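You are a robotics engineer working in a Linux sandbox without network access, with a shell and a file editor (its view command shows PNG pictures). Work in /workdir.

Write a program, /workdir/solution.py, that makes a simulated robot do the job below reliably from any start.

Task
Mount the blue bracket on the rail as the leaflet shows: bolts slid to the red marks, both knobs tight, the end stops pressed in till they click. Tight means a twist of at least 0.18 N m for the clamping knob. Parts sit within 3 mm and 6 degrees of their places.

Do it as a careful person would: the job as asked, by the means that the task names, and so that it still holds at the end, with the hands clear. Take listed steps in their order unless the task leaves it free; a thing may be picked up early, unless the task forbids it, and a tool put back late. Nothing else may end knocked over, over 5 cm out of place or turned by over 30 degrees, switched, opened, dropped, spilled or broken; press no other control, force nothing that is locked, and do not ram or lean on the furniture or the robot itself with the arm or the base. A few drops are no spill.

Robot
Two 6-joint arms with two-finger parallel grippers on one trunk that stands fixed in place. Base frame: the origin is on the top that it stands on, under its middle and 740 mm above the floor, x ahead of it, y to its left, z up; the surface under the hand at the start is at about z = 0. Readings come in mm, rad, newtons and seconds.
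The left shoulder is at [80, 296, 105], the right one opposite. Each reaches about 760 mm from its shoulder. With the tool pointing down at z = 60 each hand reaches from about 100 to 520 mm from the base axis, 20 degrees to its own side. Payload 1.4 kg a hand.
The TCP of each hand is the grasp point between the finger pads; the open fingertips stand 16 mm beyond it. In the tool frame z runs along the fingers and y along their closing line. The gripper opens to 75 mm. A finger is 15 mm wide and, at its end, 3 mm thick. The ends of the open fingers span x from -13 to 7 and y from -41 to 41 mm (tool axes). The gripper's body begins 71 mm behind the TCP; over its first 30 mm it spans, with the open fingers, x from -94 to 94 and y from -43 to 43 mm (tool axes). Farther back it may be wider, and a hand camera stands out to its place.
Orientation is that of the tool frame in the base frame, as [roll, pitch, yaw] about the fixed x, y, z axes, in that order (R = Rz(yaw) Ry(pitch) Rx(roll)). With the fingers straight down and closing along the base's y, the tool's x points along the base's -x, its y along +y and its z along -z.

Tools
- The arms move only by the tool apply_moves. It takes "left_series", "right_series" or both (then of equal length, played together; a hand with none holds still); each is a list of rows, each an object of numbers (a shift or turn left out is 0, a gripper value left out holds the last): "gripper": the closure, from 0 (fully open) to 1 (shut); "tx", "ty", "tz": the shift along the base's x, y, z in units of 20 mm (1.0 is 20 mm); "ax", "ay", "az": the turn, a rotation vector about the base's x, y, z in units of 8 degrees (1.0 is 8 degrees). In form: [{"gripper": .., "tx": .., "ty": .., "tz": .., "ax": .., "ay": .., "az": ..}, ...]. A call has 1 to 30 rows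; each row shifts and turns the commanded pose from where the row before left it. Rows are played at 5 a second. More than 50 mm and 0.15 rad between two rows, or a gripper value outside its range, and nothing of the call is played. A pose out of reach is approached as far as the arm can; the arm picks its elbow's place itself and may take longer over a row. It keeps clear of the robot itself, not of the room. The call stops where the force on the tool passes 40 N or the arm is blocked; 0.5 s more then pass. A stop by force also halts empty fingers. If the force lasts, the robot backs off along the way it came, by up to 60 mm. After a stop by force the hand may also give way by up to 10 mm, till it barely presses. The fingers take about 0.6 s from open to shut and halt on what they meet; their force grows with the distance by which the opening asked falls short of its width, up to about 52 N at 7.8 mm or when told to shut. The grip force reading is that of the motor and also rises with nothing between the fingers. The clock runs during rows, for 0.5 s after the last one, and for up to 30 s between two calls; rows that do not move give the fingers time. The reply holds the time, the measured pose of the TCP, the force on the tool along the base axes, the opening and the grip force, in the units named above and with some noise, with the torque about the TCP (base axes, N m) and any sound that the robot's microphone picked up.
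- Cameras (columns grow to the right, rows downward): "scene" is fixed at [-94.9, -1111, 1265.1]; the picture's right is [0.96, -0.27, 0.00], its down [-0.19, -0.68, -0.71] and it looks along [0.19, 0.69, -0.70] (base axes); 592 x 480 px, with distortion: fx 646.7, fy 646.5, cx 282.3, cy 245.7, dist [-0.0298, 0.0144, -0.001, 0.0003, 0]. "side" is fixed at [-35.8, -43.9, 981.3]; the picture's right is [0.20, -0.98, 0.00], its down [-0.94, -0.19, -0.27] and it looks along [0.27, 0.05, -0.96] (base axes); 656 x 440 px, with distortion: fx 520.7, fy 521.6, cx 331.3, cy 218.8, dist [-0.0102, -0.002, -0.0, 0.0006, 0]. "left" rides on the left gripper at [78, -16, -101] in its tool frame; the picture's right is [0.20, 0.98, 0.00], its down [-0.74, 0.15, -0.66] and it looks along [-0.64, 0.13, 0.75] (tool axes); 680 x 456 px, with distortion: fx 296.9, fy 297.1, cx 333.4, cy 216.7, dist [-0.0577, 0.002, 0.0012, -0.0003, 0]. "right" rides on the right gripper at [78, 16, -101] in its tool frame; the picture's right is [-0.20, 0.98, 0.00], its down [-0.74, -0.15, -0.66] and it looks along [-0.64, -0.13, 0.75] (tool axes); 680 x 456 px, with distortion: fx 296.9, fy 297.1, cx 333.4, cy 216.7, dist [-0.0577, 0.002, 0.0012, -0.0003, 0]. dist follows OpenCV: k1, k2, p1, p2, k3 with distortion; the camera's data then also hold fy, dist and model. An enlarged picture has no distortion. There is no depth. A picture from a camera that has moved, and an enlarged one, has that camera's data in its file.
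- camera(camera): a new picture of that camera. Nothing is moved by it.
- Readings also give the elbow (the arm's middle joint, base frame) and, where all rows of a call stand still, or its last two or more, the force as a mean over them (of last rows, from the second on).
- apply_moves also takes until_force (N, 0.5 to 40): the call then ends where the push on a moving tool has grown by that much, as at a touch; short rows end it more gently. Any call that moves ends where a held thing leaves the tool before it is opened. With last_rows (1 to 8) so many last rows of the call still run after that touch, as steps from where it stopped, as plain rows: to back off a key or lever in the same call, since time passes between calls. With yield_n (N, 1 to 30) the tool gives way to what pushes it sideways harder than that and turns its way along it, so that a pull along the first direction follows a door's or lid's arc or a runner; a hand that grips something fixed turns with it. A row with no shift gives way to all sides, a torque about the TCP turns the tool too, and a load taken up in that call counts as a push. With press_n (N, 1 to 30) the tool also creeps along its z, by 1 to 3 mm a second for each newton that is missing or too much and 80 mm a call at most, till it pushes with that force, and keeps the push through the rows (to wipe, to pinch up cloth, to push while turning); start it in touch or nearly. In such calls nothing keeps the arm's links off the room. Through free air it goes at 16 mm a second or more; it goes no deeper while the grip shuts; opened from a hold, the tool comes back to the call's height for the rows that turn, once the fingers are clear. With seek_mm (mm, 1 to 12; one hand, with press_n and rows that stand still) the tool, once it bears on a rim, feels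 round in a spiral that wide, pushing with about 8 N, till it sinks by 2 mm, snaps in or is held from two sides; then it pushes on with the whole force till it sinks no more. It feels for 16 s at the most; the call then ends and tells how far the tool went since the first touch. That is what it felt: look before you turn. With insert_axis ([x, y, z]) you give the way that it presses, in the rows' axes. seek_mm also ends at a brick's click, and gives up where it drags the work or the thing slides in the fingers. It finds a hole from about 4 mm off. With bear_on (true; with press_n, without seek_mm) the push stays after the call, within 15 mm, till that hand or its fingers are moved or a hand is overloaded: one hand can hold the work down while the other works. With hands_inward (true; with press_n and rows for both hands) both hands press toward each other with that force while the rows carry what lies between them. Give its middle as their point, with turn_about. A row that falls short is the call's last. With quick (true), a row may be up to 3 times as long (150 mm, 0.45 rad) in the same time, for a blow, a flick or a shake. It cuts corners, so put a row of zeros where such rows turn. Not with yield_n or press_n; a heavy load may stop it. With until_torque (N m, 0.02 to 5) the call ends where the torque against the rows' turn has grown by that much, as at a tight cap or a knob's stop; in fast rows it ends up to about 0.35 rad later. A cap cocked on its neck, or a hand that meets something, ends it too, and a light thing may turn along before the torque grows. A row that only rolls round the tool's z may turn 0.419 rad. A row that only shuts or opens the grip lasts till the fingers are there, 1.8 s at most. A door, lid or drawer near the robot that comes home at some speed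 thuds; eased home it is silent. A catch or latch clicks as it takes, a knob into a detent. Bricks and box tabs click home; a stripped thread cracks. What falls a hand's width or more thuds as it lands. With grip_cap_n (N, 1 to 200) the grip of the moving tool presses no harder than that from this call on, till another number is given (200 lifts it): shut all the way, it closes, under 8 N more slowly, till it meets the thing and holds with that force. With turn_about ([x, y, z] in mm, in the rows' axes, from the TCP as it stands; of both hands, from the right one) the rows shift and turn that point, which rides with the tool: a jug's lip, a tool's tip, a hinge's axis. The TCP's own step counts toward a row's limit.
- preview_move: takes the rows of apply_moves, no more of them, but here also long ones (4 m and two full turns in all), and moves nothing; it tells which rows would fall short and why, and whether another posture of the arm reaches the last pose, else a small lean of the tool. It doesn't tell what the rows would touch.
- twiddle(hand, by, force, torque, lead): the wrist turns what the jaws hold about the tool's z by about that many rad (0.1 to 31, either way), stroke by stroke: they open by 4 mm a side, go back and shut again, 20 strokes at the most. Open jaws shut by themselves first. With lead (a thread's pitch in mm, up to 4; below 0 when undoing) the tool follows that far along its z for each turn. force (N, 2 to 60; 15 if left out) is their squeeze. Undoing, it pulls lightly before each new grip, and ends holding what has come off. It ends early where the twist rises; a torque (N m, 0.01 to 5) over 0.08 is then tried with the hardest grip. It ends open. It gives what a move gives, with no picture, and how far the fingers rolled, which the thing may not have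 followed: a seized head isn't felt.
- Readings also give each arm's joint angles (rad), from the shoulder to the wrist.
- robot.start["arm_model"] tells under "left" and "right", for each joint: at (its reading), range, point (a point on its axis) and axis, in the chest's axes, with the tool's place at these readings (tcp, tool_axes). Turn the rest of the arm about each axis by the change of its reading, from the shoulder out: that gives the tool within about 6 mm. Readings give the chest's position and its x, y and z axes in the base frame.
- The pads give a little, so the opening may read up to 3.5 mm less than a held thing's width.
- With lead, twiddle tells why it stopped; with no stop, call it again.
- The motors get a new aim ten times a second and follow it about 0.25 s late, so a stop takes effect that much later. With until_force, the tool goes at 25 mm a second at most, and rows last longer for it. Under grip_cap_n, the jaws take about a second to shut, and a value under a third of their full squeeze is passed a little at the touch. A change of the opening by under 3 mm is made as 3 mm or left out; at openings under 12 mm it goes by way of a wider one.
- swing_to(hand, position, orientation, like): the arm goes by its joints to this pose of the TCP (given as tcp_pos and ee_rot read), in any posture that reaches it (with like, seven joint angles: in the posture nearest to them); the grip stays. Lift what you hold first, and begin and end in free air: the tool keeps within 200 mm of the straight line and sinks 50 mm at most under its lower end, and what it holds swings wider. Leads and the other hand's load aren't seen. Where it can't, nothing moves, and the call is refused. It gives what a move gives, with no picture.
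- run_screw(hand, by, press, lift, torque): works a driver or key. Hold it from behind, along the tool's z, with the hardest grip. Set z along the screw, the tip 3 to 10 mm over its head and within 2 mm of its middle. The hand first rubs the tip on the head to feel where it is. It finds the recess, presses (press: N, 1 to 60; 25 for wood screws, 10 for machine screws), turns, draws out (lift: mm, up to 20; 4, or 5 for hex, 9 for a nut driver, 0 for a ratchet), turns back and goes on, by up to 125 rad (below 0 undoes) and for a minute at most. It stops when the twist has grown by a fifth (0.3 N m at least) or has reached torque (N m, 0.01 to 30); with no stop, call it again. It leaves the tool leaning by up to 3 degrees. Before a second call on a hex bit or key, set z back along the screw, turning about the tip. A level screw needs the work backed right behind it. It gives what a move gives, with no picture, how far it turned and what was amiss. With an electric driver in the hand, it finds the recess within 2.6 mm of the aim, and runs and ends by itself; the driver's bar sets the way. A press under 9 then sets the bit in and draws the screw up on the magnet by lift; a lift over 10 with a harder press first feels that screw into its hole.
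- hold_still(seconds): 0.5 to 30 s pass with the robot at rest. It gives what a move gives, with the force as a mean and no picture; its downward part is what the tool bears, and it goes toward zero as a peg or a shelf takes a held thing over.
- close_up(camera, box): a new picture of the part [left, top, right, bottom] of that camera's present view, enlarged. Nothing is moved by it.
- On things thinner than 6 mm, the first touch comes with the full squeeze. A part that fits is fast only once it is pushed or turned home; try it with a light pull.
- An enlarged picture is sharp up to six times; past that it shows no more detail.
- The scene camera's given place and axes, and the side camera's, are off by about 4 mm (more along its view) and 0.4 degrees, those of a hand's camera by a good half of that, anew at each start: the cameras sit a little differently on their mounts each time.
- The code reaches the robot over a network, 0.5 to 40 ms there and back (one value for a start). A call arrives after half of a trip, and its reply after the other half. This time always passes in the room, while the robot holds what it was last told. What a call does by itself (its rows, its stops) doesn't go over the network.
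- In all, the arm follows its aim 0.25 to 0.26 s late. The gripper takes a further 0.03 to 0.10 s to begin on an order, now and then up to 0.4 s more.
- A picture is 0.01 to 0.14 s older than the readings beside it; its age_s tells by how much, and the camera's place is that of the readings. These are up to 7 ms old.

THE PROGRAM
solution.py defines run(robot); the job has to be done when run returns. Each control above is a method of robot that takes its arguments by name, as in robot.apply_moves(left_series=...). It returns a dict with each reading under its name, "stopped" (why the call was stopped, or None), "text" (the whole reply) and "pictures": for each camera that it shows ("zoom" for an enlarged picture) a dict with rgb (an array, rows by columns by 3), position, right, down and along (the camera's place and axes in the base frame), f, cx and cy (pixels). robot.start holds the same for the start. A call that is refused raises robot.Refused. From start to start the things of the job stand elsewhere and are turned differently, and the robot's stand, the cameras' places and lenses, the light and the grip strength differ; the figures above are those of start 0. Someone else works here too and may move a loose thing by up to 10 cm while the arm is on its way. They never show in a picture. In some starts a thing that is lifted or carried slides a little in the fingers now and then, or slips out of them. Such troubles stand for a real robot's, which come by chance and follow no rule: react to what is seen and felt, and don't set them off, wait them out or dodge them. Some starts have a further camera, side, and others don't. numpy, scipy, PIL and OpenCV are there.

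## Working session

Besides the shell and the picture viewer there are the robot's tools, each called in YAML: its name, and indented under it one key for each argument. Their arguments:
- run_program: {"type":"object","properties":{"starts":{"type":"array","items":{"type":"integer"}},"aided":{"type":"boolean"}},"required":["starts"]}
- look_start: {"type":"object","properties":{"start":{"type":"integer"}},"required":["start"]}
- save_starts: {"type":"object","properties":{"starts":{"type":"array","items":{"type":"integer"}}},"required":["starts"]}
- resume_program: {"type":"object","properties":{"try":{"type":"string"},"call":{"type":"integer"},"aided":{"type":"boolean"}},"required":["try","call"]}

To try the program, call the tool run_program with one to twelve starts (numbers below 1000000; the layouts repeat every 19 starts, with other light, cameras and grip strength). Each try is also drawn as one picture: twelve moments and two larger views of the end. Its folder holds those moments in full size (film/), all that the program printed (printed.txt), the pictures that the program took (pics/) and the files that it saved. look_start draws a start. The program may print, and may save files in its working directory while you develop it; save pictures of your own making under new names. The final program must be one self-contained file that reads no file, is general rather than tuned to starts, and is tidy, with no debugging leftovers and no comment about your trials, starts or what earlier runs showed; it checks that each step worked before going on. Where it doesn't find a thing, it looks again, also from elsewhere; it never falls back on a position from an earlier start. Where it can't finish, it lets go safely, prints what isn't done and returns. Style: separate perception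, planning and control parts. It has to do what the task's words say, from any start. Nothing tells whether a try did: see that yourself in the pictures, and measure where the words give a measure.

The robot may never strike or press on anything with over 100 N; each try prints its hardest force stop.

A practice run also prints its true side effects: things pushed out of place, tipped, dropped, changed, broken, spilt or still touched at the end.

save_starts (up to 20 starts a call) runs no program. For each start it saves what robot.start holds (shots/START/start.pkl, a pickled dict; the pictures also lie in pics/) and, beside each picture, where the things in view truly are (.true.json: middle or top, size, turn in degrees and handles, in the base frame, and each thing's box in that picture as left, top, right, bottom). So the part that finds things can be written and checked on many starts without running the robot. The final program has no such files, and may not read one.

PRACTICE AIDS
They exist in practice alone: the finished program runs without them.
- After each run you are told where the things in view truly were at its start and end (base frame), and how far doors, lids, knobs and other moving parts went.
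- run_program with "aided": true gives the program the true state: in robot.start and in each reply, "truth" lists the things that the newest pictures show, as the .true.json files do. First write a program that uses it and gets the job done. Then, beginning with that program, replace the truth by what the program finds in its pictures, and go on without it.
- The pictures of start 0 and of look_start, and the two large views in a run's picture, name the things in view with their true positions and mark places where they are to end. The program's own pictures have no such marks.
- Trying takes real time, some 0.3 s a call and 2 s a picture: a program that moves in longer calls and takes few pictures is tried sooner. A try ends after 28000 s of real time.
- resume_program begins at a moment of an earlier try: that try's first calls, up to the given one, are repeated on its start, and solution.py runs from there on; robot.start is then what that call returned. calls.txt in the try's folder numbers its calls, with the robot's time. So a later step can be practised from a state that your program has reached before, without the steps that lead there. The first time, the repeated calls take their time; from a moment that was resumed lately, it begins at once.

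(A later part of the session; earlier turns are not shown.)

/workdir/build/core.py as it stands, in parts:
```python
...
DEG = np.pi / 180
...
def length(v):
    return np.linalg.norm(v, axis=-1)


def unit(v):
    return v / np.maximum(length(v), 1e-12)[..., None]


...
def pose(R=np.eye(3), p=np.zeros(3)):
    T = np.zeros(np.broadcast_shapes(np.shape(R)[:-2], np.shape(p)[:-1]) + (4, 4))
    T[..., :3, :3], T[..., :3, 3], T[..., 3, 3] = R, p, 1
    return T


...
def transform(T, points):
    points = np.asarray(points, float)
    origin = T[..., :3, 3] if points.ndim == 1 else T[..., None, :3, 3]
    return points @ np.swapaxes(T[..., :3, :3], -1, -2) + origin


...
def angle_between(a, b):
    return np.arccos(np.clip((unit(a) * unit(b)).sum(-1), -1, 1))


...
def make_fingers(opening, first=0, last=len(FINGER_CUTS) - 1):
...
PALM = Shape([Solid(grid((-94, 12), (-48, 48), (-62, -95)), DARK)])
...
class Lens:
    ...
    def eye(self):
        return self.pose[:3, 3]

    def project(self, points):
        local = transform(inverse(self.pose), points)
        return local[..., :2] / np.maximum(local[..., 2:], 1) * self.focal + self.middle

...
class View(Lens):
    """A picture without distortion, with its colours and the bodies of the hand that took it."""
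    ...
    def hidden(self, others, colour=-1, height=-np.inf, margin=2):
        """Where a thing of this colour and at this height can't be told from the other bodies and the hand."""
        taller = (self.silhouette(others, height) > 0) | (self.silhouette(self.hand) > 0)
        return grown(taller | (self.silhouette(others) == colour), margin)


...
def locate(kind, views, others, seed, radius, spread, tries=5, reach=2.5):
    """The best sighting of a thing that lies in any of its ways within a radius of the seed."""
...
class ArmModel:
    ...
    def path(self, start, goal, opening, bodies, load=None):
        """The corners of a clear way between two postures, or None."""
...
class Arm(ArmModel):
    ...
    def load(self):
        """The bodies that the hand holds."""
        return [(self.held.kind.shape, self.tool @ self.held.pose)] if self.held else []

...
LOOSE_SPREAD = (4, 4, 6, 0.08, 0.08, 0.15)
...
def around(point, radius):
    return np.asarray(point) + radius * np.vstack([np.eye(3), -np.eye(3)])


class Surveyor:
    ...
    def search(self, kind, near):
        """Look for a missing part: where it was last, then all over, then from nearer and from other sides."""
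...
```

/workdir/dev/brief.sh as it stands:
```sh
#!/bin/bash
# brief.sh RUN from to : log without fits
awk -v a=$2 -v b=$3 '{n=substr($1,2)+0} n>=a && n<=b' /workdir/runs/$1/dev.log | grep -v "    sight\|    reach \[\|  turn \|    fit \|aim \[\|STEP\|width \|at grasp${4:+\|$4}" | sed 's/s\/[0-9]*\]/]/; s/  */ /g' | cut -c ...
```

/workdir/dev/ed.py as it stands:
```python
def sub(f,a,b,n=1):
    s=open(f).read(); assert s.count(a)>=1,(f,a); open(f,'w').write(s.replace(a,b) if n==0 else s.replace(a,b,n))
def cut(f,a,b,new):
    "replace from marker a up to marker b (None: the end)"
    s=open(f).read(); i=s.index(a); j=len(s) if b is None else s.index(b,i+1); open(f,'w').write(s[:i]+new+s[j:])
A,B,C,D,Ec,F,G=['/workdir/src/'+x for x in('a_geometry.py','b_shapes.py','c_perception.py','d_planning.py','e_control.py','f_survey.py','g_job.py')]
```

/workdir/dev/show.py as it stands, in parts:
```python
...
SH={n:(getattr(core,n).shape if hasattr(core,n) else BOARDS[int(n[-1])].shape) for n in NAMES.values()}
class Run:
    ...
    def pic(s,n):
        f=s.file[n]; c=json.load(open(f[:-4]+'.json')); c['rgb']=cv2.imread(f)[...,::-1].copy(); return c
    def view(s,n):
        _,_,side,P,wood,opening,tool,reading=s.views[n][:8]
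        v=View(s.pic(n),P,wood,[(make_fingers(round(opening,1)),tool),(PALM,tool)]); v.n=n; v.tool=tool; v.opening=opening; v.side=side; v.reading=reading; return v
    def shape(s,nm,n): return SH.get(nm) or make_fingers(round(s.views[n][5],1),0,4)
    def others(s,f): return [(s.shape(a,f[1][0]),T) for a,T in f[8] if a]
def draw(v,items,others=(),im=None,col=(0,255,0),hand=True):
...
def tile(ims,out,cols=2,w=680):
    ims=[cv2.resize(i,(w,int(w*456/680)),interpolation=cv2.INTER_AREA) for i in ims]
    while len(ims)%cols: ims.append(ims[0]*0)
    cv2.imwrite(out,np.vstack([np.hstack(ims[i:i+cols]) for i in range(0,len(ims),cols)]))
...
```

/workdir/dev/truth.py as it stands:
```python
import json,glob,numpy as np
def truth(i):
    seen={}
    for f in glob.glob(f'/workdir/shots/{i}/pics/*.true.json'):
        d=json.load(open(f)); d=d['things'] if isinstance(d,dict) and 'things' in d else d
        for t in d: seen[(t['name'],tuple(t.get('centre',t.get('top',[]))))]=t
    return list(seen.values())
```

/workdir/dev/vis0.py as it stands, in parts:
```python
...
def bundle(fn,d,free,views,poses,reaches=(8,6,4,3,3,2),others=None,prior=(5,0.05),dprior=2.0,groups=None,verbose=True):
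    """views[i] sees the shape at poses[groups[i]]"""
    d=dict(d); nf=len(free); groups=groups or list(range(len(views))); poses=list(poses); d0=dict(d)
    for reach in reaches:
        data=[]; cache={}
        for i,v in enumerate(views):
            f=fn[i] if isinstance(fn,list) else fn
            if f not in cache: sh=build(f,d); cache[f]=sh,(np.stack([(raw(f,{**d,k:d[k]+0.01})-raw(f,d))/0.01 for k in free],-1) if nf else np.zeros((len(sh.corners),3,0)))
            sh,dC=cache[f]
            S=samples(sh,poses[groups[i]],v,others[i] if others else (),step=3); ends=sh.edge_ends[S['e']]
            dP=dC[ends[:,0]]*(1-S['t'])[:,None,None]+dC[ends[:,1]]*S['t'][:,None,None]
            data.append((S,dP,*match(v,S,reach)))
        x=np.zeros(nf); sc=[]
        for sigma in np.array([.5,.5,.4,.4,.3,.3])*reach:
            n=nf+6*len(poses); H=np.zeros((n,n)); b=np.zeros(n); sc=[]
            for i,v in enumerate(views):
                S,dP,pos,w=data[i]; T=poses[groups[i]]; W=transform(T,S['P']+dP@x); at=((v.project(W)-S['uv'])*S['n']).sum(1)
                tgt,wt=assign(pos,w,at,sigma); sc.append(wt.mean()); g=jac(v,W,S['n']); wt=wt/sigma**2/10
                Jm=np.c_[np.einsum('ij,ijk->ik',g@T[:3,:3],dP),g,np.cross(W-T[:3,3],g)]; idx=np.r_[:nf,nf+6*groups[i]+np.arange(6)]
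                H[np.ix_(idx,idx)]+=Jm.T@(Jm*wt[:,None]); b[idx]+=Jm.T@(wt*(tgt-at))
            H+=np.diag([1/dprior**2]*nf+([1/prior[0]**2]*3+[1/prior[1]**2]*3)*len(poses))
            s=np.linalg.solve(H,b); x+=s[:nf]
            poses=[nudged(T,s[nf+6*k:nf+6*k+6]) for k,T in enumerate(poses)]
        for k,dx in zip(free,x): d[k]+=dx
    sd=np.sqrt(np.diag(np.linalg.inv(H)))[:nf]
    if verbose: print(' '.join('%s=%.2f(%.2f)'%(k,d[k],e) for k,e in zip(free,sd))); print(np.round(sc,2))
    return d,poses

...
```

```bash
cd /workdir && cat dev/show.py | head -50; grep "pic 228" runs/027_start2/dev.log | cut -c1-140; grep -h "held" runs/027_start*/dev.log | sed 's/.*held //' | tr -d '[]' | awk '{if ($6>100||$6<-100||$5>100||$5<-100||$4>3||$4<-3||$2>3||$2<-3) print}' | head -40
```

```text
"""python dev/show.py RUN out.png [pic numbers | kind names]: draws logged fits"""
import sys,glob,json,os,pickle; sys.path.insert(0,'/workdir/dev')
from harness import *
from core import *
SH={n:(getattr(core,n).shape if hasattr(core,n) else BOARDS[int(n[-1])].shape) for n in NAMES.values()}
class Run:
    def __init__(s,r):
        s.d=glob.glob(f'/workdir/runs/{r}*')[0]; s.calls,s.fits=pickle.load(open(s.d+'/spy.pkl','rb'))
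        files=sorted((f for f in glob.glob(s.d+'/pics/*.png') if not os.path.basename(f).startswith('000_')),key=lambda f:int(os.path.basename(f).split('_')[0]))
        cams=[c[0] for c in s.calls if c[1] in('camera','close_up')]
        s.file=dict(zip(cams[::-1],files[::-1])); s.views={f[1]:f for f in s.fits if f[0]=='view'}
    def pic(s,n):
        f=s.file[n]; c=json.load(open(f[:-4]+'.json')); c['rgb']=cv2.imread(f)[...,::-1].copy(); return c
    def view(s,n):
        _,_,side,P,wood,opening,tool,reading=s.views[n][:8]
        v=View(s.pic(n),P,wood,[(make_fingers(round(opening,1)),tool),(PALM,tool)]); v.n=n; v.tool=tool; v.opening=opening; v.side=side; v.reading=reading; return v
    def shape(s,nm,n): return SH.get(nm) or make_fingers(round(s.views[n][5],1),0,4)
    def others(s,f): return [(s.shape(a,f[1][0]),T) for a,T in f[8] if a]
def draw(v,items,others=(),im=None,col=(0,255,0),hand=True):
    im=np.clip(v.image,0,255).astype(np.uint8)[...,::-1].copy() if im is None else im
    h=v.hand
    if not hand: v.hand=[]
    for sh,T in items:
        o=Outline(sh,T,v,list(others),3,spacing=3)
        for x,y in np.rint(o.pixels).astype(int): im[y,x]=col
    v.hand=h
    return im
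def tile(ims,out,cols=2,w=680):
    ims=[cv2.resize(i,(w,int(w*456/680)),interpolation=cv2.INTER_AREA) for i in ims]
    while len(ims)%cols: ims.append(ims[0]*0)
    cv2.imwrite(out,np.vstack([np.hstack(ims[i:i+cols]) for i in range(0,len(ims),cols)]))
if __name__=='__main__':
    r=Run(sys.argv[1]); sel=sys.argv[3:]; ims=[]
    ns=[n for n in r.views if str(n) in sel or any(f[0]=='fit' and f[1][0]==n and f[3] in sel for f in r.fits)]
    for n in ns:
        v=r.view(n); im=draw(v,v.hand[:1],col=(255,0,255),hand=False); txt=str(n)
        last={}
        for f in r.fits:
            if f[0]=='fit' and f[1][0]==n: last[f[3],tuple(np.round(f[4][:3,3]/15))]=f
        for f in last.values():
            im=draw(v,[(r.shape(f[3],n),f[4])],r.others(f),im,hand=f[3]!='FINGERS'); txt+=' %s %.2f/%.2f'%(f[3][:4],f[5],f[6])
        cv2.putText(im,txt,(4,20),0,0.65,(0,255,255),2); ims.append(im)
    c=1 if len(ims)==1 else 2 if len(ims)<=6 else 3 if len(ims)<=12 else 4
    tile(ims,sys.argv[2],c,[680,680,520,420][c-1]); print(ns)
[228 381s/446]     sight BOLT pic 228 sup 0.35 col 0.65 strain 1.2 score 0.60 [284.4 216.3  67.3] tilt 0.5 0.0s
[228 381s/446]     sight BOLT pic 228 sup 0.22 col 0.61 strain 1.7 score 0.46 [284.4 214.7  68.1] tilt 9.3 0.0s
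[228 381s/446]     sight BOLT pic 228 sup 0.29 col 0.70 strain 2.0 score 0.56 [285.  214.7  66.3] tilt 2.8 0.0s
[228 381s/446]     sight BOLT pic 228 sup 0.36 col 0.66 strain 2.2 score 0.61 [284.8 215.6  66.2] tilt 0.8 0.0s
[228 381s/446]     sight BOLT pic 228 sup 0.39 col 0.74 strain 2.9 score 0.67 [285.6 214.6  58.4] tilt 23.0 0.0s
[228 381s/446]     sight BOLT pic 228 sup 0.25 col 0.65 strain 1.9 score 0.50 [286.  214.   60.6] tilt 10.9 0.0s
[228 381s/446]     sight BOLT pic 228 sup 0.28 col 0.61 strain 3.4 score 0.51 [285.2 215.2  63.5] tilt 4.9 0.0s
0.79  -3.7   0.8   6.9 -13.9  -2.9  -6.2
0.59  3.8  0.8  0.1 -2.8 32.  36.1
0.46   -9.7    1.1   -1.4  -26.8 -498.9  -34. 
0.65   -6.1    1.2    5.5  -22.4 -326.   -20.1
1.00   -1.5    0.6    7.8   65.1 -173.2  200.4
0.66   -8.7    1.5    6.9  -38.7 -376.8  -37.4
0.65   -9.6    1.4    7.2  -31.4 -407.5  -32.1
0.64   -7.     1.6    5.7  -31.8 -296.8  -31.1
0.72   -1.2    1.8    1.8  -54.1 -102.8    4.1
0.66   -6.9    1.5    3.8  -31.3 -321.6  -37.3
0.72   -1.2    1.7    1.8  -56.3 -100.2    5.5
1.13   -6.3    0.     5.7   -2.1 -207.6   -3. 
0.31   -5.3    1.5  -11.1   -4.2 -417.5  -36.5
0.42   -5.7    1.6  -11.5   -7.8 -419.3  -41.8
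0.65   -7.3    1.7    3.3  -38.7 -338.8  -28. 
0.54   -6.8    1.4    5.2  -41.1 -303.5   46.6
0.60   -4.1    0.2    5.    -1.9 -158.1   16. 
thing left the tool; the commanded pose is now the measured one
thing left the tool; the commanded pose is now the measured one
thing left the tool; the commanded pose is now the measured one
thing left the tool; the commanded pose is now the measured one
0.93  -0.4  -0.    5.    2.1 -29.8  -0.3
0.93  1.3 -0.   4.1  0.3 30.6  0.2
0.67   -9.6    1.1    7.3  -29.2 -410.4   -2.8
0.76 -2.8  0.8  4.3  7.7  9.7  9.1
thing left the tool; the commanded pose is now the measured one
thing left the tool; the commanded pose is now the measured one
0.76   -8.9    1.1    6.1  -15.  -406.   -34.5
1.08  4.8 -0.3 -1.3  3.5 -1.2  6.8
```

```bash
cd /workdir && python - <<'E'
import sys; sys.path[:0]=['/workdir/dev']
from ed import *
sub('dev/show.py',"last[f[3],tuple(np.round(f[4][:3,3]/15))]=f","""
                if f[3] not in last or f[2]=='settled' or f[5]+0.4*f[6]-0.005*min(f[7],16)>last[f[3]][5]+0.4*last[f[3]][6]-0.005*min(last[f[3]][7],16): last[f[3]]=f""")
E
python dev/show.py 027_start2 tmp/a.png 218 228 232 242 250 258; grep "^\[22[0-9] " runs/027_start2/dev.log | grep -v "  sight"| cut -c1-150;  grep "slid" runs/027_start2/dev.log | head -8 | cut -c1-150
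```

```text
[228, 232, 242, 250, 258]
[222 368s/433]     reach [0.41, -0.36, 1.98] [ -0.7   3.8 -10.2  11.   -1.9  -1.5]
[223 371s/436]     reach [1.85, 0.28, -0.06] [ -3.7   7.9 -14.4  10.9  -1.9  -3.7]
[224 374s/438]     reach [-0.97, 0.15, 0.41] [ -3.6   5.9 -13.2  11.5  -2.1  -0.3]
[224 374s/438] at grasp [-1.   0.2  0.4 -0.5 -0.3  6. ]
[225 375s/439] width 8.4 10.0
[227 381s/446]     reach [-0.63, -0.58, -1.51] [ -2.3  10.4 -13.1  11.8  -3.3   1.7]
[228 381s/446] held 0.67 [  -9.6    1.1    7.3  -29.2 -410.4   -2.8]
[240 406s/480] slid [-13.6   2.8   3.3   6.9  40.9 -15.6] [-3.4  0.4 -0.7]
[241 408s/483] slid [-0.9 -2.3 -0.1  3.1 -1.4  3.5] [ 1.3 -1.5  0.9]
[248 417s/497] slid [-12.5   0.6   4.3   0.7  41.3 -10.8] [-3.5  0.6  0. ]
[249 420s/501] slid [-0.4  0.8  0.3  7.6  2.4 -0.6] [ 1.4 -1.3 -0.4]
[261 438s/528] slid [-12.6   2.3   4.   -2.3  42.  -11. ] [-4.1  0.5 -0.4]
[262 441s/533] slid [-0.2 -0.3 -0.2  2.6  1.  -0.6] [ 0.7 -1.  -0.3]
[439 793s/955] slid [ 0.6  1.4  0.7 -1.5 -4.2  0.6] [-0.8  2.5 -2.1]
[440 797s/960] slid [-3.7  0.6 -0.3 -2.2  8.6 -0.6] [-1.7  1.8 -0.1]
```

View /workdir/tmp/a.png

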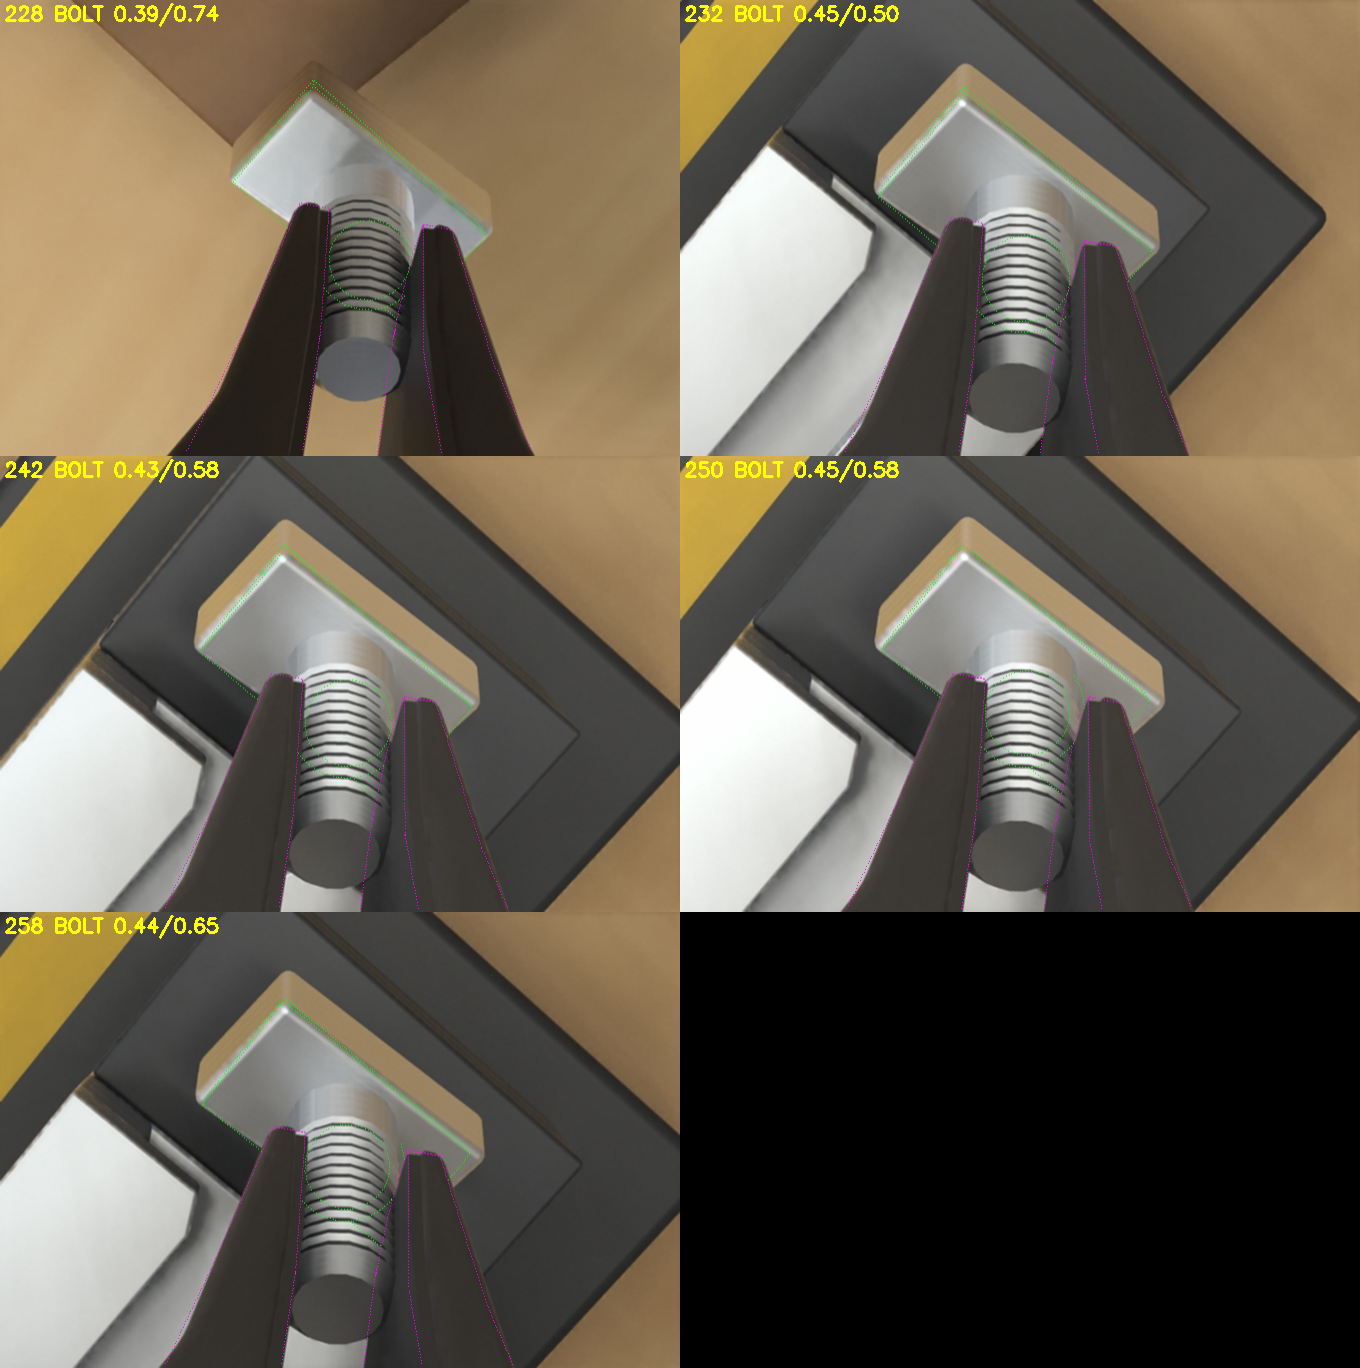

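```bash
cd /workdir && grep "BOLT" runs/027_start7/dev.log | awk '{if ($14+0>320 || $15+0>320) print}' | grep "locate" | grep "\[33\|\[34\|\[32" | cut -c1-130 | head -14; echo; dev/brief.sh 027_start15 330 400 "reach" | head -24;  grep "KNOB" runs/027_start13/dev.log | sed -n '1,8p' | cut -c1-130; grep -B3 "knob isn't where" runs/027_start13/dev.log runs/027_start17/dev.log -h -m2| cut -c1-140
```

```text
[331 743] locate BOLT pic 331 sup 0.55 col 0.58 strain 0.1 score 0.78 [169.2 425.6 9. ] tilt 105.9 0.2s
[331 743] settled BOLT pic 331 sup 0.55 col 0.57 strain 1.1 score 0.77 [169.1 425.6 8.9] tilt 106.2 0.0s
[331 743] plan bolt left 21.4 end 0 lean 39 [165.8 441. 56.2] [221.5 490. 30.8]
[334 758] locate BOLT pic 334 sup 0.41 col 0.75 strain 1.7 score 0.70 [168.1 423.1 3.3] tilt 107.8 0.2s
[334 758] settled BOLT pic 334 sup 0.41 col 0.73 strain 0.5 score 0.70 [168.3 424.4 9. ] tilt 107.0 0.0s
[334 758] TROUBLE the bolt isn't seen clearly
[351 793] locate BOLT pic 351 sup 0.44 col 0.70 strain 0.9 score 0.72 [168.9 424.8 9.7] tilt 106.5 0.2s
[351 793] settled BOLT pic 351 sup 0.45 col 0.70 strain 0.1 score 0.73 [169. 424.8 8.8] tilt 106.6 0.0s
[351 793] plan bolt left 28.8 end 0 lean 2 [167.2 433. 56.7] [302.7 -24.2 16.6]
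[354 809] locate BOLT pic 354 sup 0.54 col 0.57 strain 0.1 score 0.77 [169.2 425.6 9.1] tilt 105.9 0.2s
[354 809] settled BOLT pic 354 sup 0.53 col 0.57 strain 1.1 score 0.76 [169.2 425.6 8.9] tilt 106.2 0.0s
[354 809] plan bolt left 21.4 end 0 lean 39 [165.8 441.1 56.2] [221.5 490. 30.8]
[357 822] locate BOLT pic 357 sup 0.41 col 0.75 strain 1.1 score 0.71 [168. 423.3 3.7] tilt 107.8 0.2s
[357 822] settled BOLT pic 357 sup 0.41 col 0.73 strain 0.5 score 0.70 [168.2 424.6 9. ] tilt 106.9 0.0s
[357 822] plan bolt left 28.7 end 0 lean 2 [166.4 432.8 56.7] [302.7 -24.2 16.6]
[360 835] locate BOLT pic 360 sup 0.54 col 0.57 strain 0.1 score 0.77 [169.4 425.6 8.7] tilt 105.8 0.2s
[360 835] settled BOLT pic 360 sup 0.53 col 0.57 strain 1.2 score 0.75 [169.4 425.5 8.8] tilt 106.2 0.0s
[360 835] plan bolt left 21.4 end 0 lean 39 [166. 441. 56.2] [221.5 490. 30.8]
[363 849] locate BOLT pic 363 sup 0.41 col 0.75 strain 1.3 score 0.70 [167.8 423.4 3.3] tilt 107.8 0.2s
[363 849] settled BOLT pic 363 sup 0.41 col 0.73 strain 0.4 score 0.70 [168.1 424.7 9. ] tilt 106.9 0.0s
[363 849] plan bolt left 28.7 end 0 lean 2 [166.2 432.9 56.7] [302.7 -24.2 16.6]
[366 862] locate BOLT pic 366 sup 0.54 col 0.57 strain 0.1 score 0.77 [169.1 425.9 8.7] tilt 105.9 0.2s
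[366 862] settled BOLT pic 366 sup 0.53 col 0.56 strain 1.1 score 0.75 [169.2 425.8 8.8] tilt 106.2 0.0s
[366 862] plan bolt left 21.5 end 0 lean 39 [165.8 441.4 56.2] [221.5 490. 30.8]
[77 144s/179]     locate KNOB pic 77 sup 0.00 col 0.00 strain 0.0 score 0.00 [ 0.  -0.  11.8] tilt 0.0 0.1s
[78 144s/180]     locate KNOB pic 78 sup 0.21 col 0.66 strain 0.7 score 0.47 [ 181.8 -198.    20.9] tilt 61.1 0.4s
[84 150s/190]     locate KNOB pic 84 sup 0.13 col 0.00 strain 1.9 score 0.12 [ 301.1 -229.3   19. ] tilt 86.8 0.4s
[91 155s/202]     locate KNOB pic 91 sup 0.14 col 0.67 strain 0.4 score 0.41 [ 184.9 -195.6   15.4] tilt 1.6 0.3s
[92 155s/203]     locate KNOB pic 92 sup 0.38 col 0.80 strain 1.0 score 0.70 [ 224.7 -291.1   20.5] tilt 3.6 0.3s
[92 155s/203]     settled KNOB pic 92 sup 0.37 col 0.79 strain 0.2 score 0.68 [ 225.7 -290.9   23.9] tilt 0.0 0.0s
[102 169s/219]     locate KNOB pic 102 sup 0.38 col 0.75 strain 1.4 score 0.67 [ 183.1 -191.5   22.2] tilt 89.5 0.4s
[102 169s/219]     settled KNOB pic 102 sup 0.38 col 0.75 strain 1.4 score 0.67 [ 183.1 -191.5   22.2] tilt 89.5 0.0s
[761 1467s/1825] plan knob left 14.7 end 0 lean 52 [ 169.4 -191.7   62.4] [285.2 432.8  26.9]
[766 1487s/1838]     sight KNOB pic 766 sup 0.44 col 0.12 strain 0.2 score 0.48 [ 183.9 -192.7   15.9] tilt 89.6 0.0s
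[766 1487s/1838]     locate KNOB pic 766 sup 0.00 col 0.00 strain 0.0 score 0.00 [ 0.  -0.  11.8] tilt 0.0 0.1s
[766 1487s/1838] TROUBLE the knob isn't where it was
--
[787 1537s/1889] plan knob left 14.9 end 0 lean 53 [ 169.7 -192.3   62.2] [285.2 432.8  26.9]
[792 1556s/1902]     sight KNOB pic 792 sup 0.43 col 0.13 strain 0.4 score 0.48 [ 184.5 -192.3   15.1] tilt 89.9 0.1s
[792 1556s/1902]     locate KNOB pic 792 sup 0.00 col 0.00 strain 0.0 score 0.00 [ 0.  -0.  11.8] tilt 0.0 0.1s
[792 1556s/1902] TROUBLE the knob isn't where it was
--
[500 852s/1060] plan knob right 15.4 end 0 lean 46 [ 172.1 -176.1   62.6] [342.8  75.2  26.9]
[503 860s/1067]     sight KNOB pic 503 sup 0.46 col 0.05 strain 0.1 score 0.48 [ 185.5 -177.5   16.3] tilt 89.0 0.1s
[503 860s/1068]     locate KNOB pic 503 sup 0.00 col 0.00 strain 0.0 score 0.00 [ 0.  -0.  11.8] tilt 0.0 0.1s
[503 860s/1068] TROUBLE the knob isn't where it was
--
[524 916s/1121] plan knob right 15.4 end 0 lean 46 [ 172.3 -176.2   63. ] [342.8  75.2  26.9]
[527 924s/1128]     sight KNOB pic 527 sup 0.46 col 0.06 strain 0.1 score 0.49 [ 185.9 -177.4   16.3] tilt 89.2 0.1s
[527 924s/1128]     locate KNOB pic 527 sup 0.00 col 0.00 strain 0.0 score 0.00 [ 0.  -0.  11.8] tilt 0.0 0.1s
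[527 924s/1128] TROUBLE the knob isn't where it was
```

```bash
cd /workdir && cat > dev/multi.py <<'E'
"""multi.py out run:pic ..."""
import sys; sys.path.insert(0,'/workdir/dev')
from show import *
ims=[];R={}
for a in sys.argv[2:]:
    run,n=a.split(':'); n=int(n); run=run if '_' in run else '027_start'+run
    r=R.setdefault(run,None) or Run(run+'/' if 0 else run) ; R[run]=r
    v=r.view(n); im=draw(v,v.hand[:1],col=(255,0,255),hand=False); txt=a; last={}
    sc=lambda f:f[5]+0.4*f[6]-0.005*min(f[7],16)
    for f in r.fits:
        if f[0]=='fit' and f[1][0]==n and (f[3] not in last or f[2]=='settled' or sc(f)>sc(last[f[3]])): last[f[3]]=f
    for f in last.values():
        im=draw(v,[(r.shape(f[3],n),f[4])],r.others(f),im,hand=f[3]!='FINGERS'); txt+=' %s %.2f/%.2f'%(f[3][:4],f[5],f[6])
    cv2.putText(im,txt,(4,20),0,0.65,(0,255,255),2); ims.append(im)
c=1 if len(ims)==1 else 2 if len(ims)<=6 else 3 if len(ims)<=12 else 4
tile(ims,sys.argv[1],c,[680,680,520,420][c-1])
E
sed -i "s|s.d=glob.glob(f'/workdir/runs/{r}\*')\[0\]|s.d=sorted(glob.glob(f'/workdir/runs/{r}*'),key=len)[0]|" dev/show.py
grep "locate BOLT" runs/027_start7/dev.log | grep "\[ *3[2-4][0-9]\.[0-9] *\(3[34]\|5[0-9]\.\)" | cut -c1-130 | head -12; python dev/multi.py tmp/a.png 13:766 17:503 13:78 13:91 7:128 15:331
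```

```text
[128 214s/257]     locate BOLT pic 128 sup 0.16 col 0.58 strain 0.8 score 0.39 [339.4 341.   21.2] tilt 3.0 0.2s
[133 220s/266]     locate BOLT pic 133 sup 0.41 col 0.58 strain 2.3 score 0.63 [339.3 341.2   9.4] tilt 106.4 0.2s
[136 225s/271]     locate BOLT pic 136 sup 0.17 col 0.58 strain 0.5 score 0.40 [339.8 342.2  20.7] tilt 2.5 0.2s
[157 258s/306]     locate BOLT pic 157 sup 0.38 col 0.62 strain 1.2 score 0.62 [339.7 341.4  10.3] tilt 106.6 0.2s
[244 387s/459]     locate BOLT pic 244 sup 0.34 col 0.60 strain 3.6 score 0.56 [349.4 338.4  21. ] tilt 6.3 0.2s
[248 390s/463]     locate BOLT pic 248 sup 0.37 col 0.45 strain 2.0 score 0.54 [339.8 341.2   8.3] tilt 106.6 0.2s
[274 430s/504]     locate BOLT pic 274 sup 0.03 col 0.35 strain 0.0 score 0.18 [341.9 340.6  11.7] tilt 94.0 0.1s
[493 758s/884]     locate BOLT pic 493 sup 0.43 col 0.56 strain 1.4 score 0.65 [339.3 340.9   8.6] tilt 106.7 0.3s
[511 788s/917]     locate BOLT pic 511 sup 0.38 col 0.63 strain 0.8 score 0.62 [339.4 341.1  10.2] tilt 106.7 0.2s
[515 792s/923]     locate BOLT pic 515 sup 0.30 col 0.56 strain 1.7 score 0.51 [338.7 340.6   9.2] tilt 106.7 0.2s
[563 858s/1008]     locate BOLT pic 563 sup 0.25 col 0.37 strain 1.0 score 0.39 [336.8 334.7  13.2] tilt 107.3 0.2s
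[585 908s/1060]     locate BOLT pic 585 sup 0.42 col 0.72 strain 4.6 score 0.68 [337.8 339.6  10.7] tilt 107.2 0.2s
```

View /workdir/tmp/a.png

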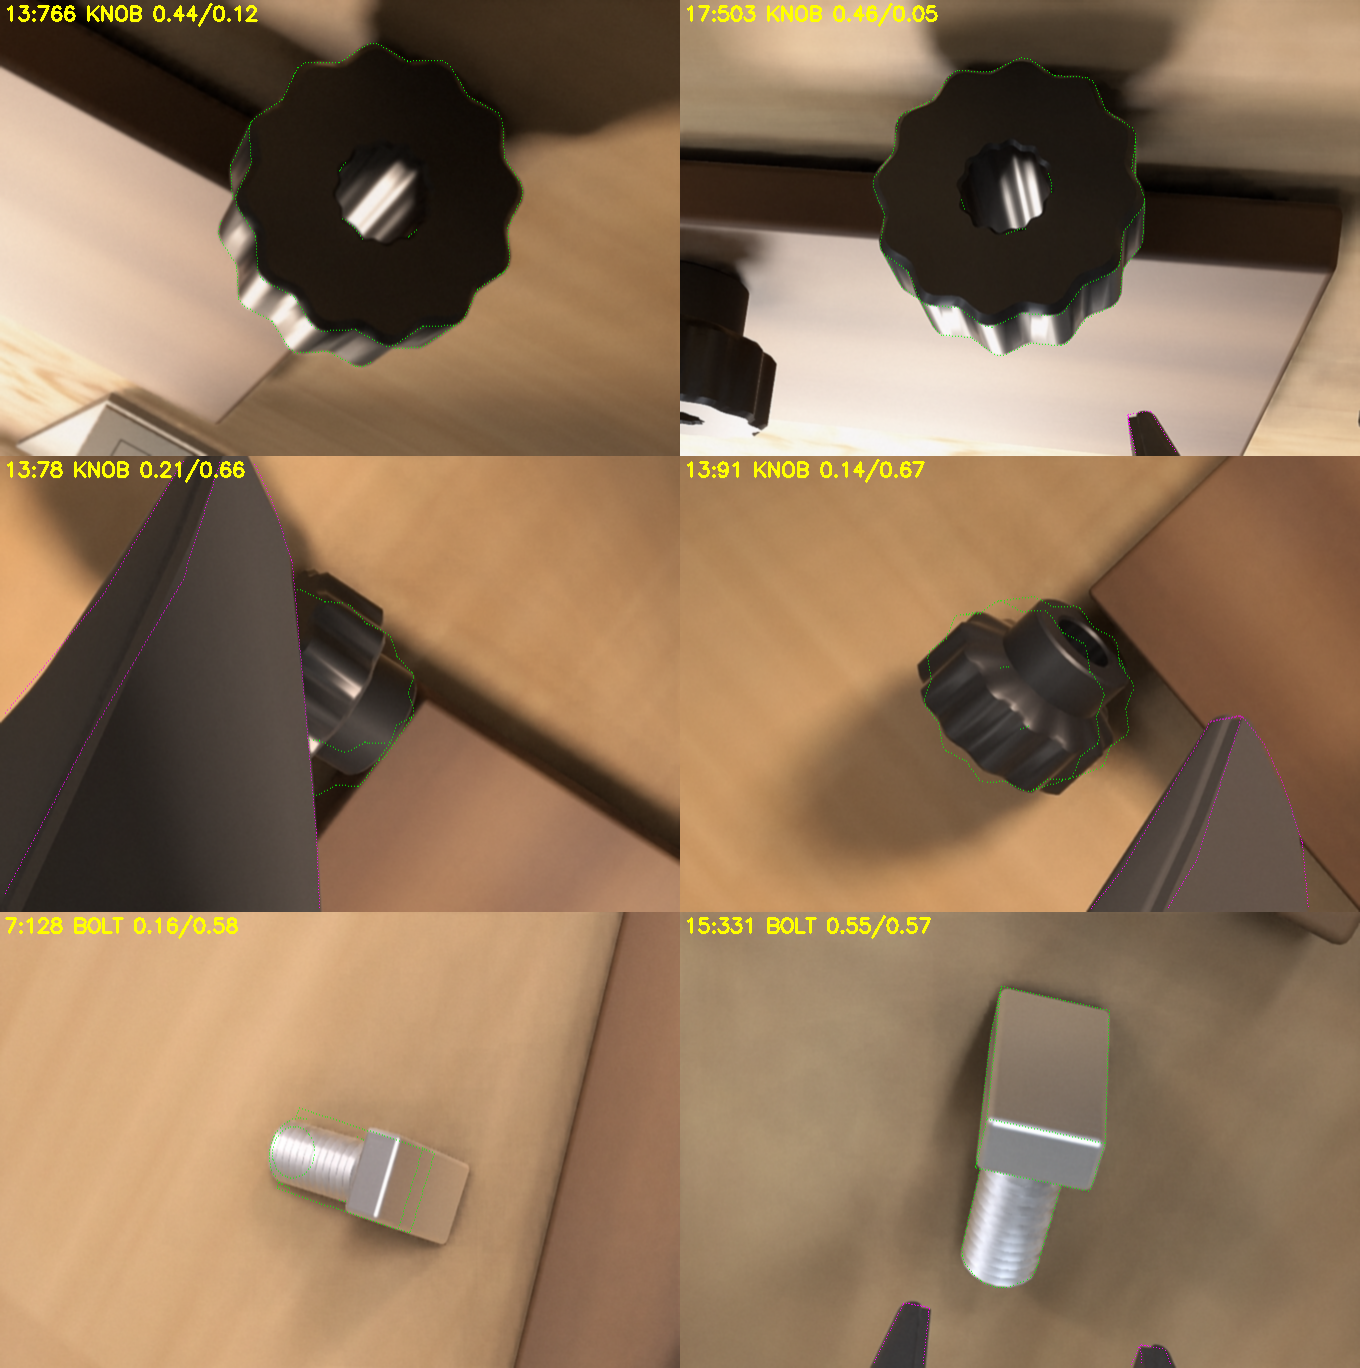

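```bash
cd /workdir && sed -n 125,204p src/a_geometry.py; python - <<'E'
import sys; sys.path[:0]=['/workdir/dev']
from truth import truth
for t in truth(7)[:4]: print({k:v for k,v in t.items() if k!='box'})
E
```

```text
    return np.vstack([grid(*[side if i == k else inner[i] for i, side in enumerate((x, y, z))])
                      for k in range(3)])


def rings(profile, angles):
    """Points at these angles about z, for each (radius, z) of the profile."""
    return np.array([(r * np.cos(a), r * np.sin(a), z) for r, z in profile for a in angles])


def lathe(profile, sides=24):
    grow = 2 / (1 + np.cos(np.pi / sides))
    return rings([(grow * r, z) for r, z in profile], np.arange(sides) * 2 * np.pi / sides)


def prism(outline, heights):
    return np.array([(x, y, z) for z in heights for x, y in outline], float)


class Solid:
    """A convex solid of one colour: its planes and its edges."""

    def __init__(self, corners, colour=None):
        self.corners, self.colour = np.asarray(corners, float), colour
        hull = ConvexHull(self.corners)
        normals = hull.equations[:, :3]
        face = np.argmax(normals @ normals.T > 1 - 1e-7, axis=1)
        self.planes = hull.equations[np.unique(face)]
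        edges = [(*np.delete(hull.simplices[i], k), i, j)
                 for i in range(len(face)) for k, j in enumerate(hull.neighbors[i])
                 if i < j and face[i] != face[j]]
        a, b, i, j = np.array(edges).T
        self.edges = self.corners[np.c_[a, b]]
        self.edge_normals = normals[np.c_[i, j]]

    def span(self, origin, rays):
        """Where unit rays from one point enter and leave the solid, and its normals there."""
        slope = rays @ self.planes[:, :3].T
        slope[slope == 0] = 1e-12
        t = -(self.planes[:, :3] @ origin + self.planes[:, 3]) / slope
        t_in, t_out = np.where(slope < 0, t, -np.inf), np.where(slope > 0, t, np.inf)
        return t_in.max(1), t_out.min(1), self.planes[t_in.argmax(1), :3], self.planes[t_out.argmin(1), :3]


class Shape:
    """A rigid thing: a union of convex solids less some convex holes."""

    def __init__(self, solids, holes=()):
        self.solids, self.holes = list(solids), list(holes)
        both = self.solids + self.holes
        self.edges = np.vstack([s.edges for s in both])
        self.edge_normals = np.vstack([s.edge_normals for s in both])
        self.edge_of_hole = np.concatenate([np.full(len(s.edges), s in self.holes) for s in both])
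        self.corners = np.vstack([s.corners for s in self.solids])
        self.low, self.high = self.corners.min(0), self.corners.max(0)
        self.centre = (self.low + self.high) / 2
        self.radius = length(self.corners - self.centre).max()

    def cast(self, origin, rays):
        """For unit rays from one point: distance, surface normal and colour of the first hit."""
        n = len(rays)
        depth, normal, colour = np.full(n, np.inf), np.zeros((n, 3)), np.zeros(n, int)
        to_centre = self.centre - origin
        near = np.flatnonzero(to_centre @ to_centre - (rays @ to_centre) ** 2 < self.radius ** 2)
        if not len(near):
            return depth, normal, colour
        holes = [hole.span(origin, rays[near]) for hole in self.holes]
        for solid in self.solids:
            t_in, t_out, facing, _ = solid.span(origin, rays[near])
            for hole_in, hole_out, _, hole_normal in holes:
                inside = (hole_in <= t_in) & (t_in < hole_out)
                t_in = np.where(inside, hole_out, t_in)
                facing = np.where(inside[:, None], -hole_normal, facing)
            hit = (t_in < t_out) & (t_in > 0) & (t_in < depth[near])
            where = near[hit]
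            depth[where], normal[where], colour[where] = t_in[hit], facing[hit], solid.colour
        return depth, normal, colour

    def distance(self, points):
        """A lower bound of the points' distances from the shape; negative inside."""
        return np.min([(points @ s.planes[:, :3].T + s.planes[:, 3]).max(1) for s in self.solids], 0)
{'name': 'slotted rail', 'centre': [192.0, -2.0, 27.0], 'size': [250.0, 85.0, 54.0], 'yaw': -40.0, 'tilt': 0, 'foot_top_z': [0.0, 54.0]}
{'name': 'angle bracket', 'centre': [297.0, -205.0, 35.0], 'size': [116.0, 52.0, 46.0], 'yaw': -90.0, 'tilt': 0, 'foot_top_z': [12.0, 58.0]}
{'name': 'short slot bolt', 'centre': [339.0, 339.0, 9.0], 'size': [13.0, 24.0, 32.0], 'yaw': -73.0, 'tilt': 107, 'foot_top_z': [-7.0, 25.0]}
{'name': 'gold washer', 'centre': [209.0, 323.0, 23.0], 'size': [25.0, 24.0, 4.0], 'yaw': -67.0, 'tilt': 0, 'foot_top_z': [21.0, 25.0]}
```

```bash
cd /workdir && cat > dev/mkset.py <<'E'
"""builds tmp/locset.pkl (close-up locate cases with labels) and tmp/heldset.pkl"""
import sys,re; sys.path.insert(0,'/workdir/dev')
from show import *
from truth import truth
NM={'short slot bolt':'BOLT','angle bracket':'BRACKET','gold washer':'WASHER','clamping knob':'KNOB','end stop':'STOP'}
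cases=[];held=[]
for d in sorted(glob.glob('/workdir/runs/02[67]_start*')):
    name=d.split('/')[-1]; r=Run(name); st=int(name.split('start')[1])%19
    parts=[(NM[t['name']],np.array(t['centre']),t['tilt']) for t in truth(st) if t['name'] in NM]
    log=open(d+'/dev.log').read(); first=int(re.search(r'\[(\d+) [^\]]*\] plan',log)[1])
    grips=[]
    for n,nm,k,rep in r.calls:
        for s in('left','right'):
            if nm=='apply_moves' and k.get(s+'_series')==[{'gripper':1.0}]: grips.append((n,np.array(rep[s+'_tcp_pos'])))
    seen={}
    for f in r.fits:
        if f[0]=='fit' and f[2]=='locate' and f[3] in NM.values() and len(f[1])==1:
            n=f[1][0]; P=r.views[n][3]; pic=json.load(open(r.file[n][:-4]+'.json'))
            ray=P[:3,:3]@unit(np.array([(340-pic['cx'])/pic['f'],(228-pic['cy'])/pic['f'],1]))
            hit=[(c,t) for k,c,t in parts if k==f[3] and length(np.cross(c-P[:3,3],ray))<16]
            if hit:
                c,t=hit[0]
                if any(m<n and length((p-c)[:2])<35 and p[2]<80 for m,p in grips): continue
                if n>first and f[5]<0.1 and not name.endswith(('13','17','7')): continue
                lab=(c,t)
            elif n<first: lab=None
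            else: continue
            key=(f[3],tuple(np.round(P[:3,3]/15)),tuple(np.round(ray*15)))
            if key in seen: continue
            seen[key]=1
            cases.append(dict(run=name,n=n,kind=f[3],lab=lab,pic=r.file[n],view=r.views[n],others=[o for o in f[8] if o[0]],ray=ray,old=f[4:8]))
    lines=re.findall(r'\[(\d+) [^\]]*\] held (\S+) \[(.*?)\]',log); prev=-99
    for n,sc,dv in lines:
        n=int(n); fs=[f for f in r.fits if f[0]=='fit' and f[1][0]==n]
        firstlook=any(0<n-m<=4 for m,p in grips)
        held.append(dict(run=name,n=n,kind=fs[0][3],pic=r.file[n],view=r.views[n],fits=[f[4:8] for f in fs],others=[o for o in fs[0][8] if o[0]],d=np.array(dv.split(),float),first=firstlook))
pickle.dump(cases,open('/workdir/tmp/locset.pkl','wb')); pickle.dump(held,open('/workdir/tmp/heldset.pkl','wb'))
from collections import Counter
print(Counter((c['kind'],c['lab'] is not None) for c in cases)); print(Counter((c['kind'],c['first']) for c in held))
E
python dev/mkset.py; cat > dev/evloc.py <<'E'
import sys; sys.path.insert(0,'/workdir/dev')
from show import *
from multiprocessing import Pool
def view(c):
    p=json.load(open(c['pic'][:-4]+'.json')); p['rgb']=cv2.imread(c['pic'])[...,::-1].copy()
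    _,_,side,P,wood,opening,tool,reading=c['view'][:8]
    v=View(p,P,wood,[(make_fingers(round(opening,1)),tool),(PALM,tool)]); v.tool=tool; return v
def one(c):
    v=view(c); kind=getattr(core,c['kind']); others=[(SH[a],T) for a,T in c['others']]
    seed=v.eye+c['ray']*(20-v.eye[2])/c['ray'][2]; seed[2]=np.mean(kind.heights)
    f=locate(kind,[v],others,seed,0.7*kind.shape.radius+8,LOOSE_SPREAD)
    cen=transform(f.pose,kind.shape.centre); tilt=angle_between(f.pose[:3,2],Z)/DEG
    if c['lab'] is None: return 'F',f.score,f.support,f.colouring
    vis=1-v.hidden([])[tuple(np.clip(np.int32(v.project(around(c['lab'][0],12))),0,v.size-1).T[::-1])].mean()
    ok=length(np.cross(cen-c['lab'][0],c['ray']))<7 and abs(tilt-c['lab'][1])<12
    return ('T' if ok else 'W' if vis>0.99 else 'H'),f.score,f.support,f.colouring
if __name__=='__main__':
    cases=[c for c in pickle.load(open('/workdir/tmp/locset.pkl','rb')) if c['kind'] in sys.argv[1:]]
    res=Pool(2).map(one,cases)
    for k in sys.argv[1:]:
        for lab in 'TWHF':
            rs=sorted((r[1],r[2],r[3],c['run'][2:].replace('_start','/')+':%d'%c['n']) for r,c in zip(res,cases) if c['kind']==k and r[0]==lab)
            if not rs: continue
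            a=np.array([r[:3] for r in rs]); ex=rs[:5] if lab=='T' else rs[::-1][:6]
            print(k,lab,len(rs),'score pct',np.round(np.percentile(a[:,0],[5,25,50,95]),2).tolist(),' '.join('%s=%.2f(%.2f)'%(e[3],e[0],e[1]) for e in ex))
E
time python dev/evloc.py BOLT KNOB STOP WASHER BRACKET
```

```text
Counter({('BOLT', False): 345, ('KNOB', True): 140, ('BOLT', True): 113, ('KNOB', False): 77, ('WASHER', True): 66, ('STOP', True): 55, ('BRACKET', True): 20, ('BRACKET', False): 11})
Counter({('BOLT', False): 318, ('WASHER', False): 80, ('BOLT', True): 71, ('KNOB', False): 70, ('BRACKET', False): 56, ('STOP', False): 55, ('WASHER', True): 28, ('KNOB', True): 24, ('STOP', True): 24, ('BRACKET', True): 13})
BOLT T 106 score pct [0.49, 0.63, 0.75, 0.92] 7/7:563=0.39(0.25) 7/7:248=0.41(0.27) 7/18:151=0.44(0.24) 7/13:161=0.47(0.30) 7/2:124=0.47(0.26)
BOLT W 6 score pct [0.05, 0.21, 0.31, 0.39] 7/7:136=0.39(0.16) 7/7:588=0.38(0.23) 7/18:262=0.34(0.17) 7/7:141=0.28(0.10) 7/7:274=0.19(0.04) 7/7:122=0.00(0.00)
BOLT H 1 score pct [0.56, 0.56, 0.56, 0.56] 7/7:163=0.56(0.28)
BOLT F 345 score pct [0.0, 0.06, 0.18, 0.53] 7/7:277=1.01(0.67) 7/18:239=0.67(0.41) 7/7:196=0.67(0.48) 6/5:74=0.66(0.39) 7/10:73=0.65(0.51) 7/7:264=0.62(0.33)
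KNOB T 93 score pct [0.5, 0.62, 0.66, 0.76] 7/8:436=0.36(0.17) 6/3:182=0.40(0.17) 7/6:181=0.41(0.16) 7/6:96=0.41(0.25) 7/2:87=0.48(0.24)
KNOB W 44 score pct [0.0, 0.28, 0.33, 0.52] 7/17:83=0.57(0.27) 7/9:760=0.53(0.26) 7/2:80=0.52(0.27) 6/4:750=0.52(0.21) 7/10:1055=0.51(0.23) 7/9:786=0.51(0.19)
KNOB H 3 score pct [0.35, 0.36, 0.37, 0.48] 7/13:78=0.49(0.24) 7/2:77=0.37(0.12) 6/3:91=0.35(0.26)
KNOB F 77 score pct [0.0, 0.0, 0.07, 0.54] 7/6:164=0.88(0.61) 7/6:165=0.85(0.55) 7/6:144=0.72(0.55) 6/3:192=0.58(0.40) 6/0:81=0.53(0.38) 7/2:97=0.45(0.15)
STOP T 47 score pct [0.81, 1.03, 1.06, 1.12] 7/8:1361=0.67(0.41) 7/10:1412=0.68(0.37) 7/1:1304=0.77(0.43) 7/8:79=0.90(0.55) 7/18:92=0.90(0.57)
STOP W 7 score pct [0.41, 0.68, 0.84, 1.09] 7/6:1134=1.18(0.80) 7/10:1421=0.88(0.58) 7/10:1424=0.85(0.55) 7/10:1418=0.84(0.55) 7/10:1415=0.70(0.48) 7/10:87=0.66(0.37)
STOP H 1 score pct [0.7, 0.7, 0.7, 0.7] 7/1:84=0.70(0.35)
WASHER T 66 score pct [0.8, 0.86, 0.9, 0.95] 7/12:117=0.68(0.43) 7/17:117=0.72(0.46) 6/0:113=0.78(0.51) 7/2:107=0.80(0.48) 6/4:102=0.80(0.51)
BRACKET T 19 score pct [0.76, 0.91, 1.01, 1.07] 7/6:302=0.54(0.35) 7/10:621=0.79(0.44) 6/5:82=0.84(0.55) 7/17:345=0.86(0.51) 6/3:338=0.87(0.53)
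BRACKET W 1 score pct [0.45, 0.45, 0.45, 0.45] 6/5:289=0.45(0.27)
BRACKET F 11 score pct [0.61, 0.78, 0.94, 1.06] 7/2:74=1.06(0.69) 6/3:74=1.06(0.68) 7/9:73=1.05(0.69) 7/17:76=1.03(0.66) 7/10:75=0.96(0.60) 7/13:83=0.94(0.58)
real	1m55.761s
user	3m44.501s
sys	0m0.817s
```

```bash
cd /workdir && python dev/multi.py tmp/a.png 7:277 18:239 7:196 026_start5:74 10:73 7:264 6:164 6:144 026_start3:192 17:83 9:760 2:80 8:436 6:181 10:1421 6:1134
```

```text
(no output)
```

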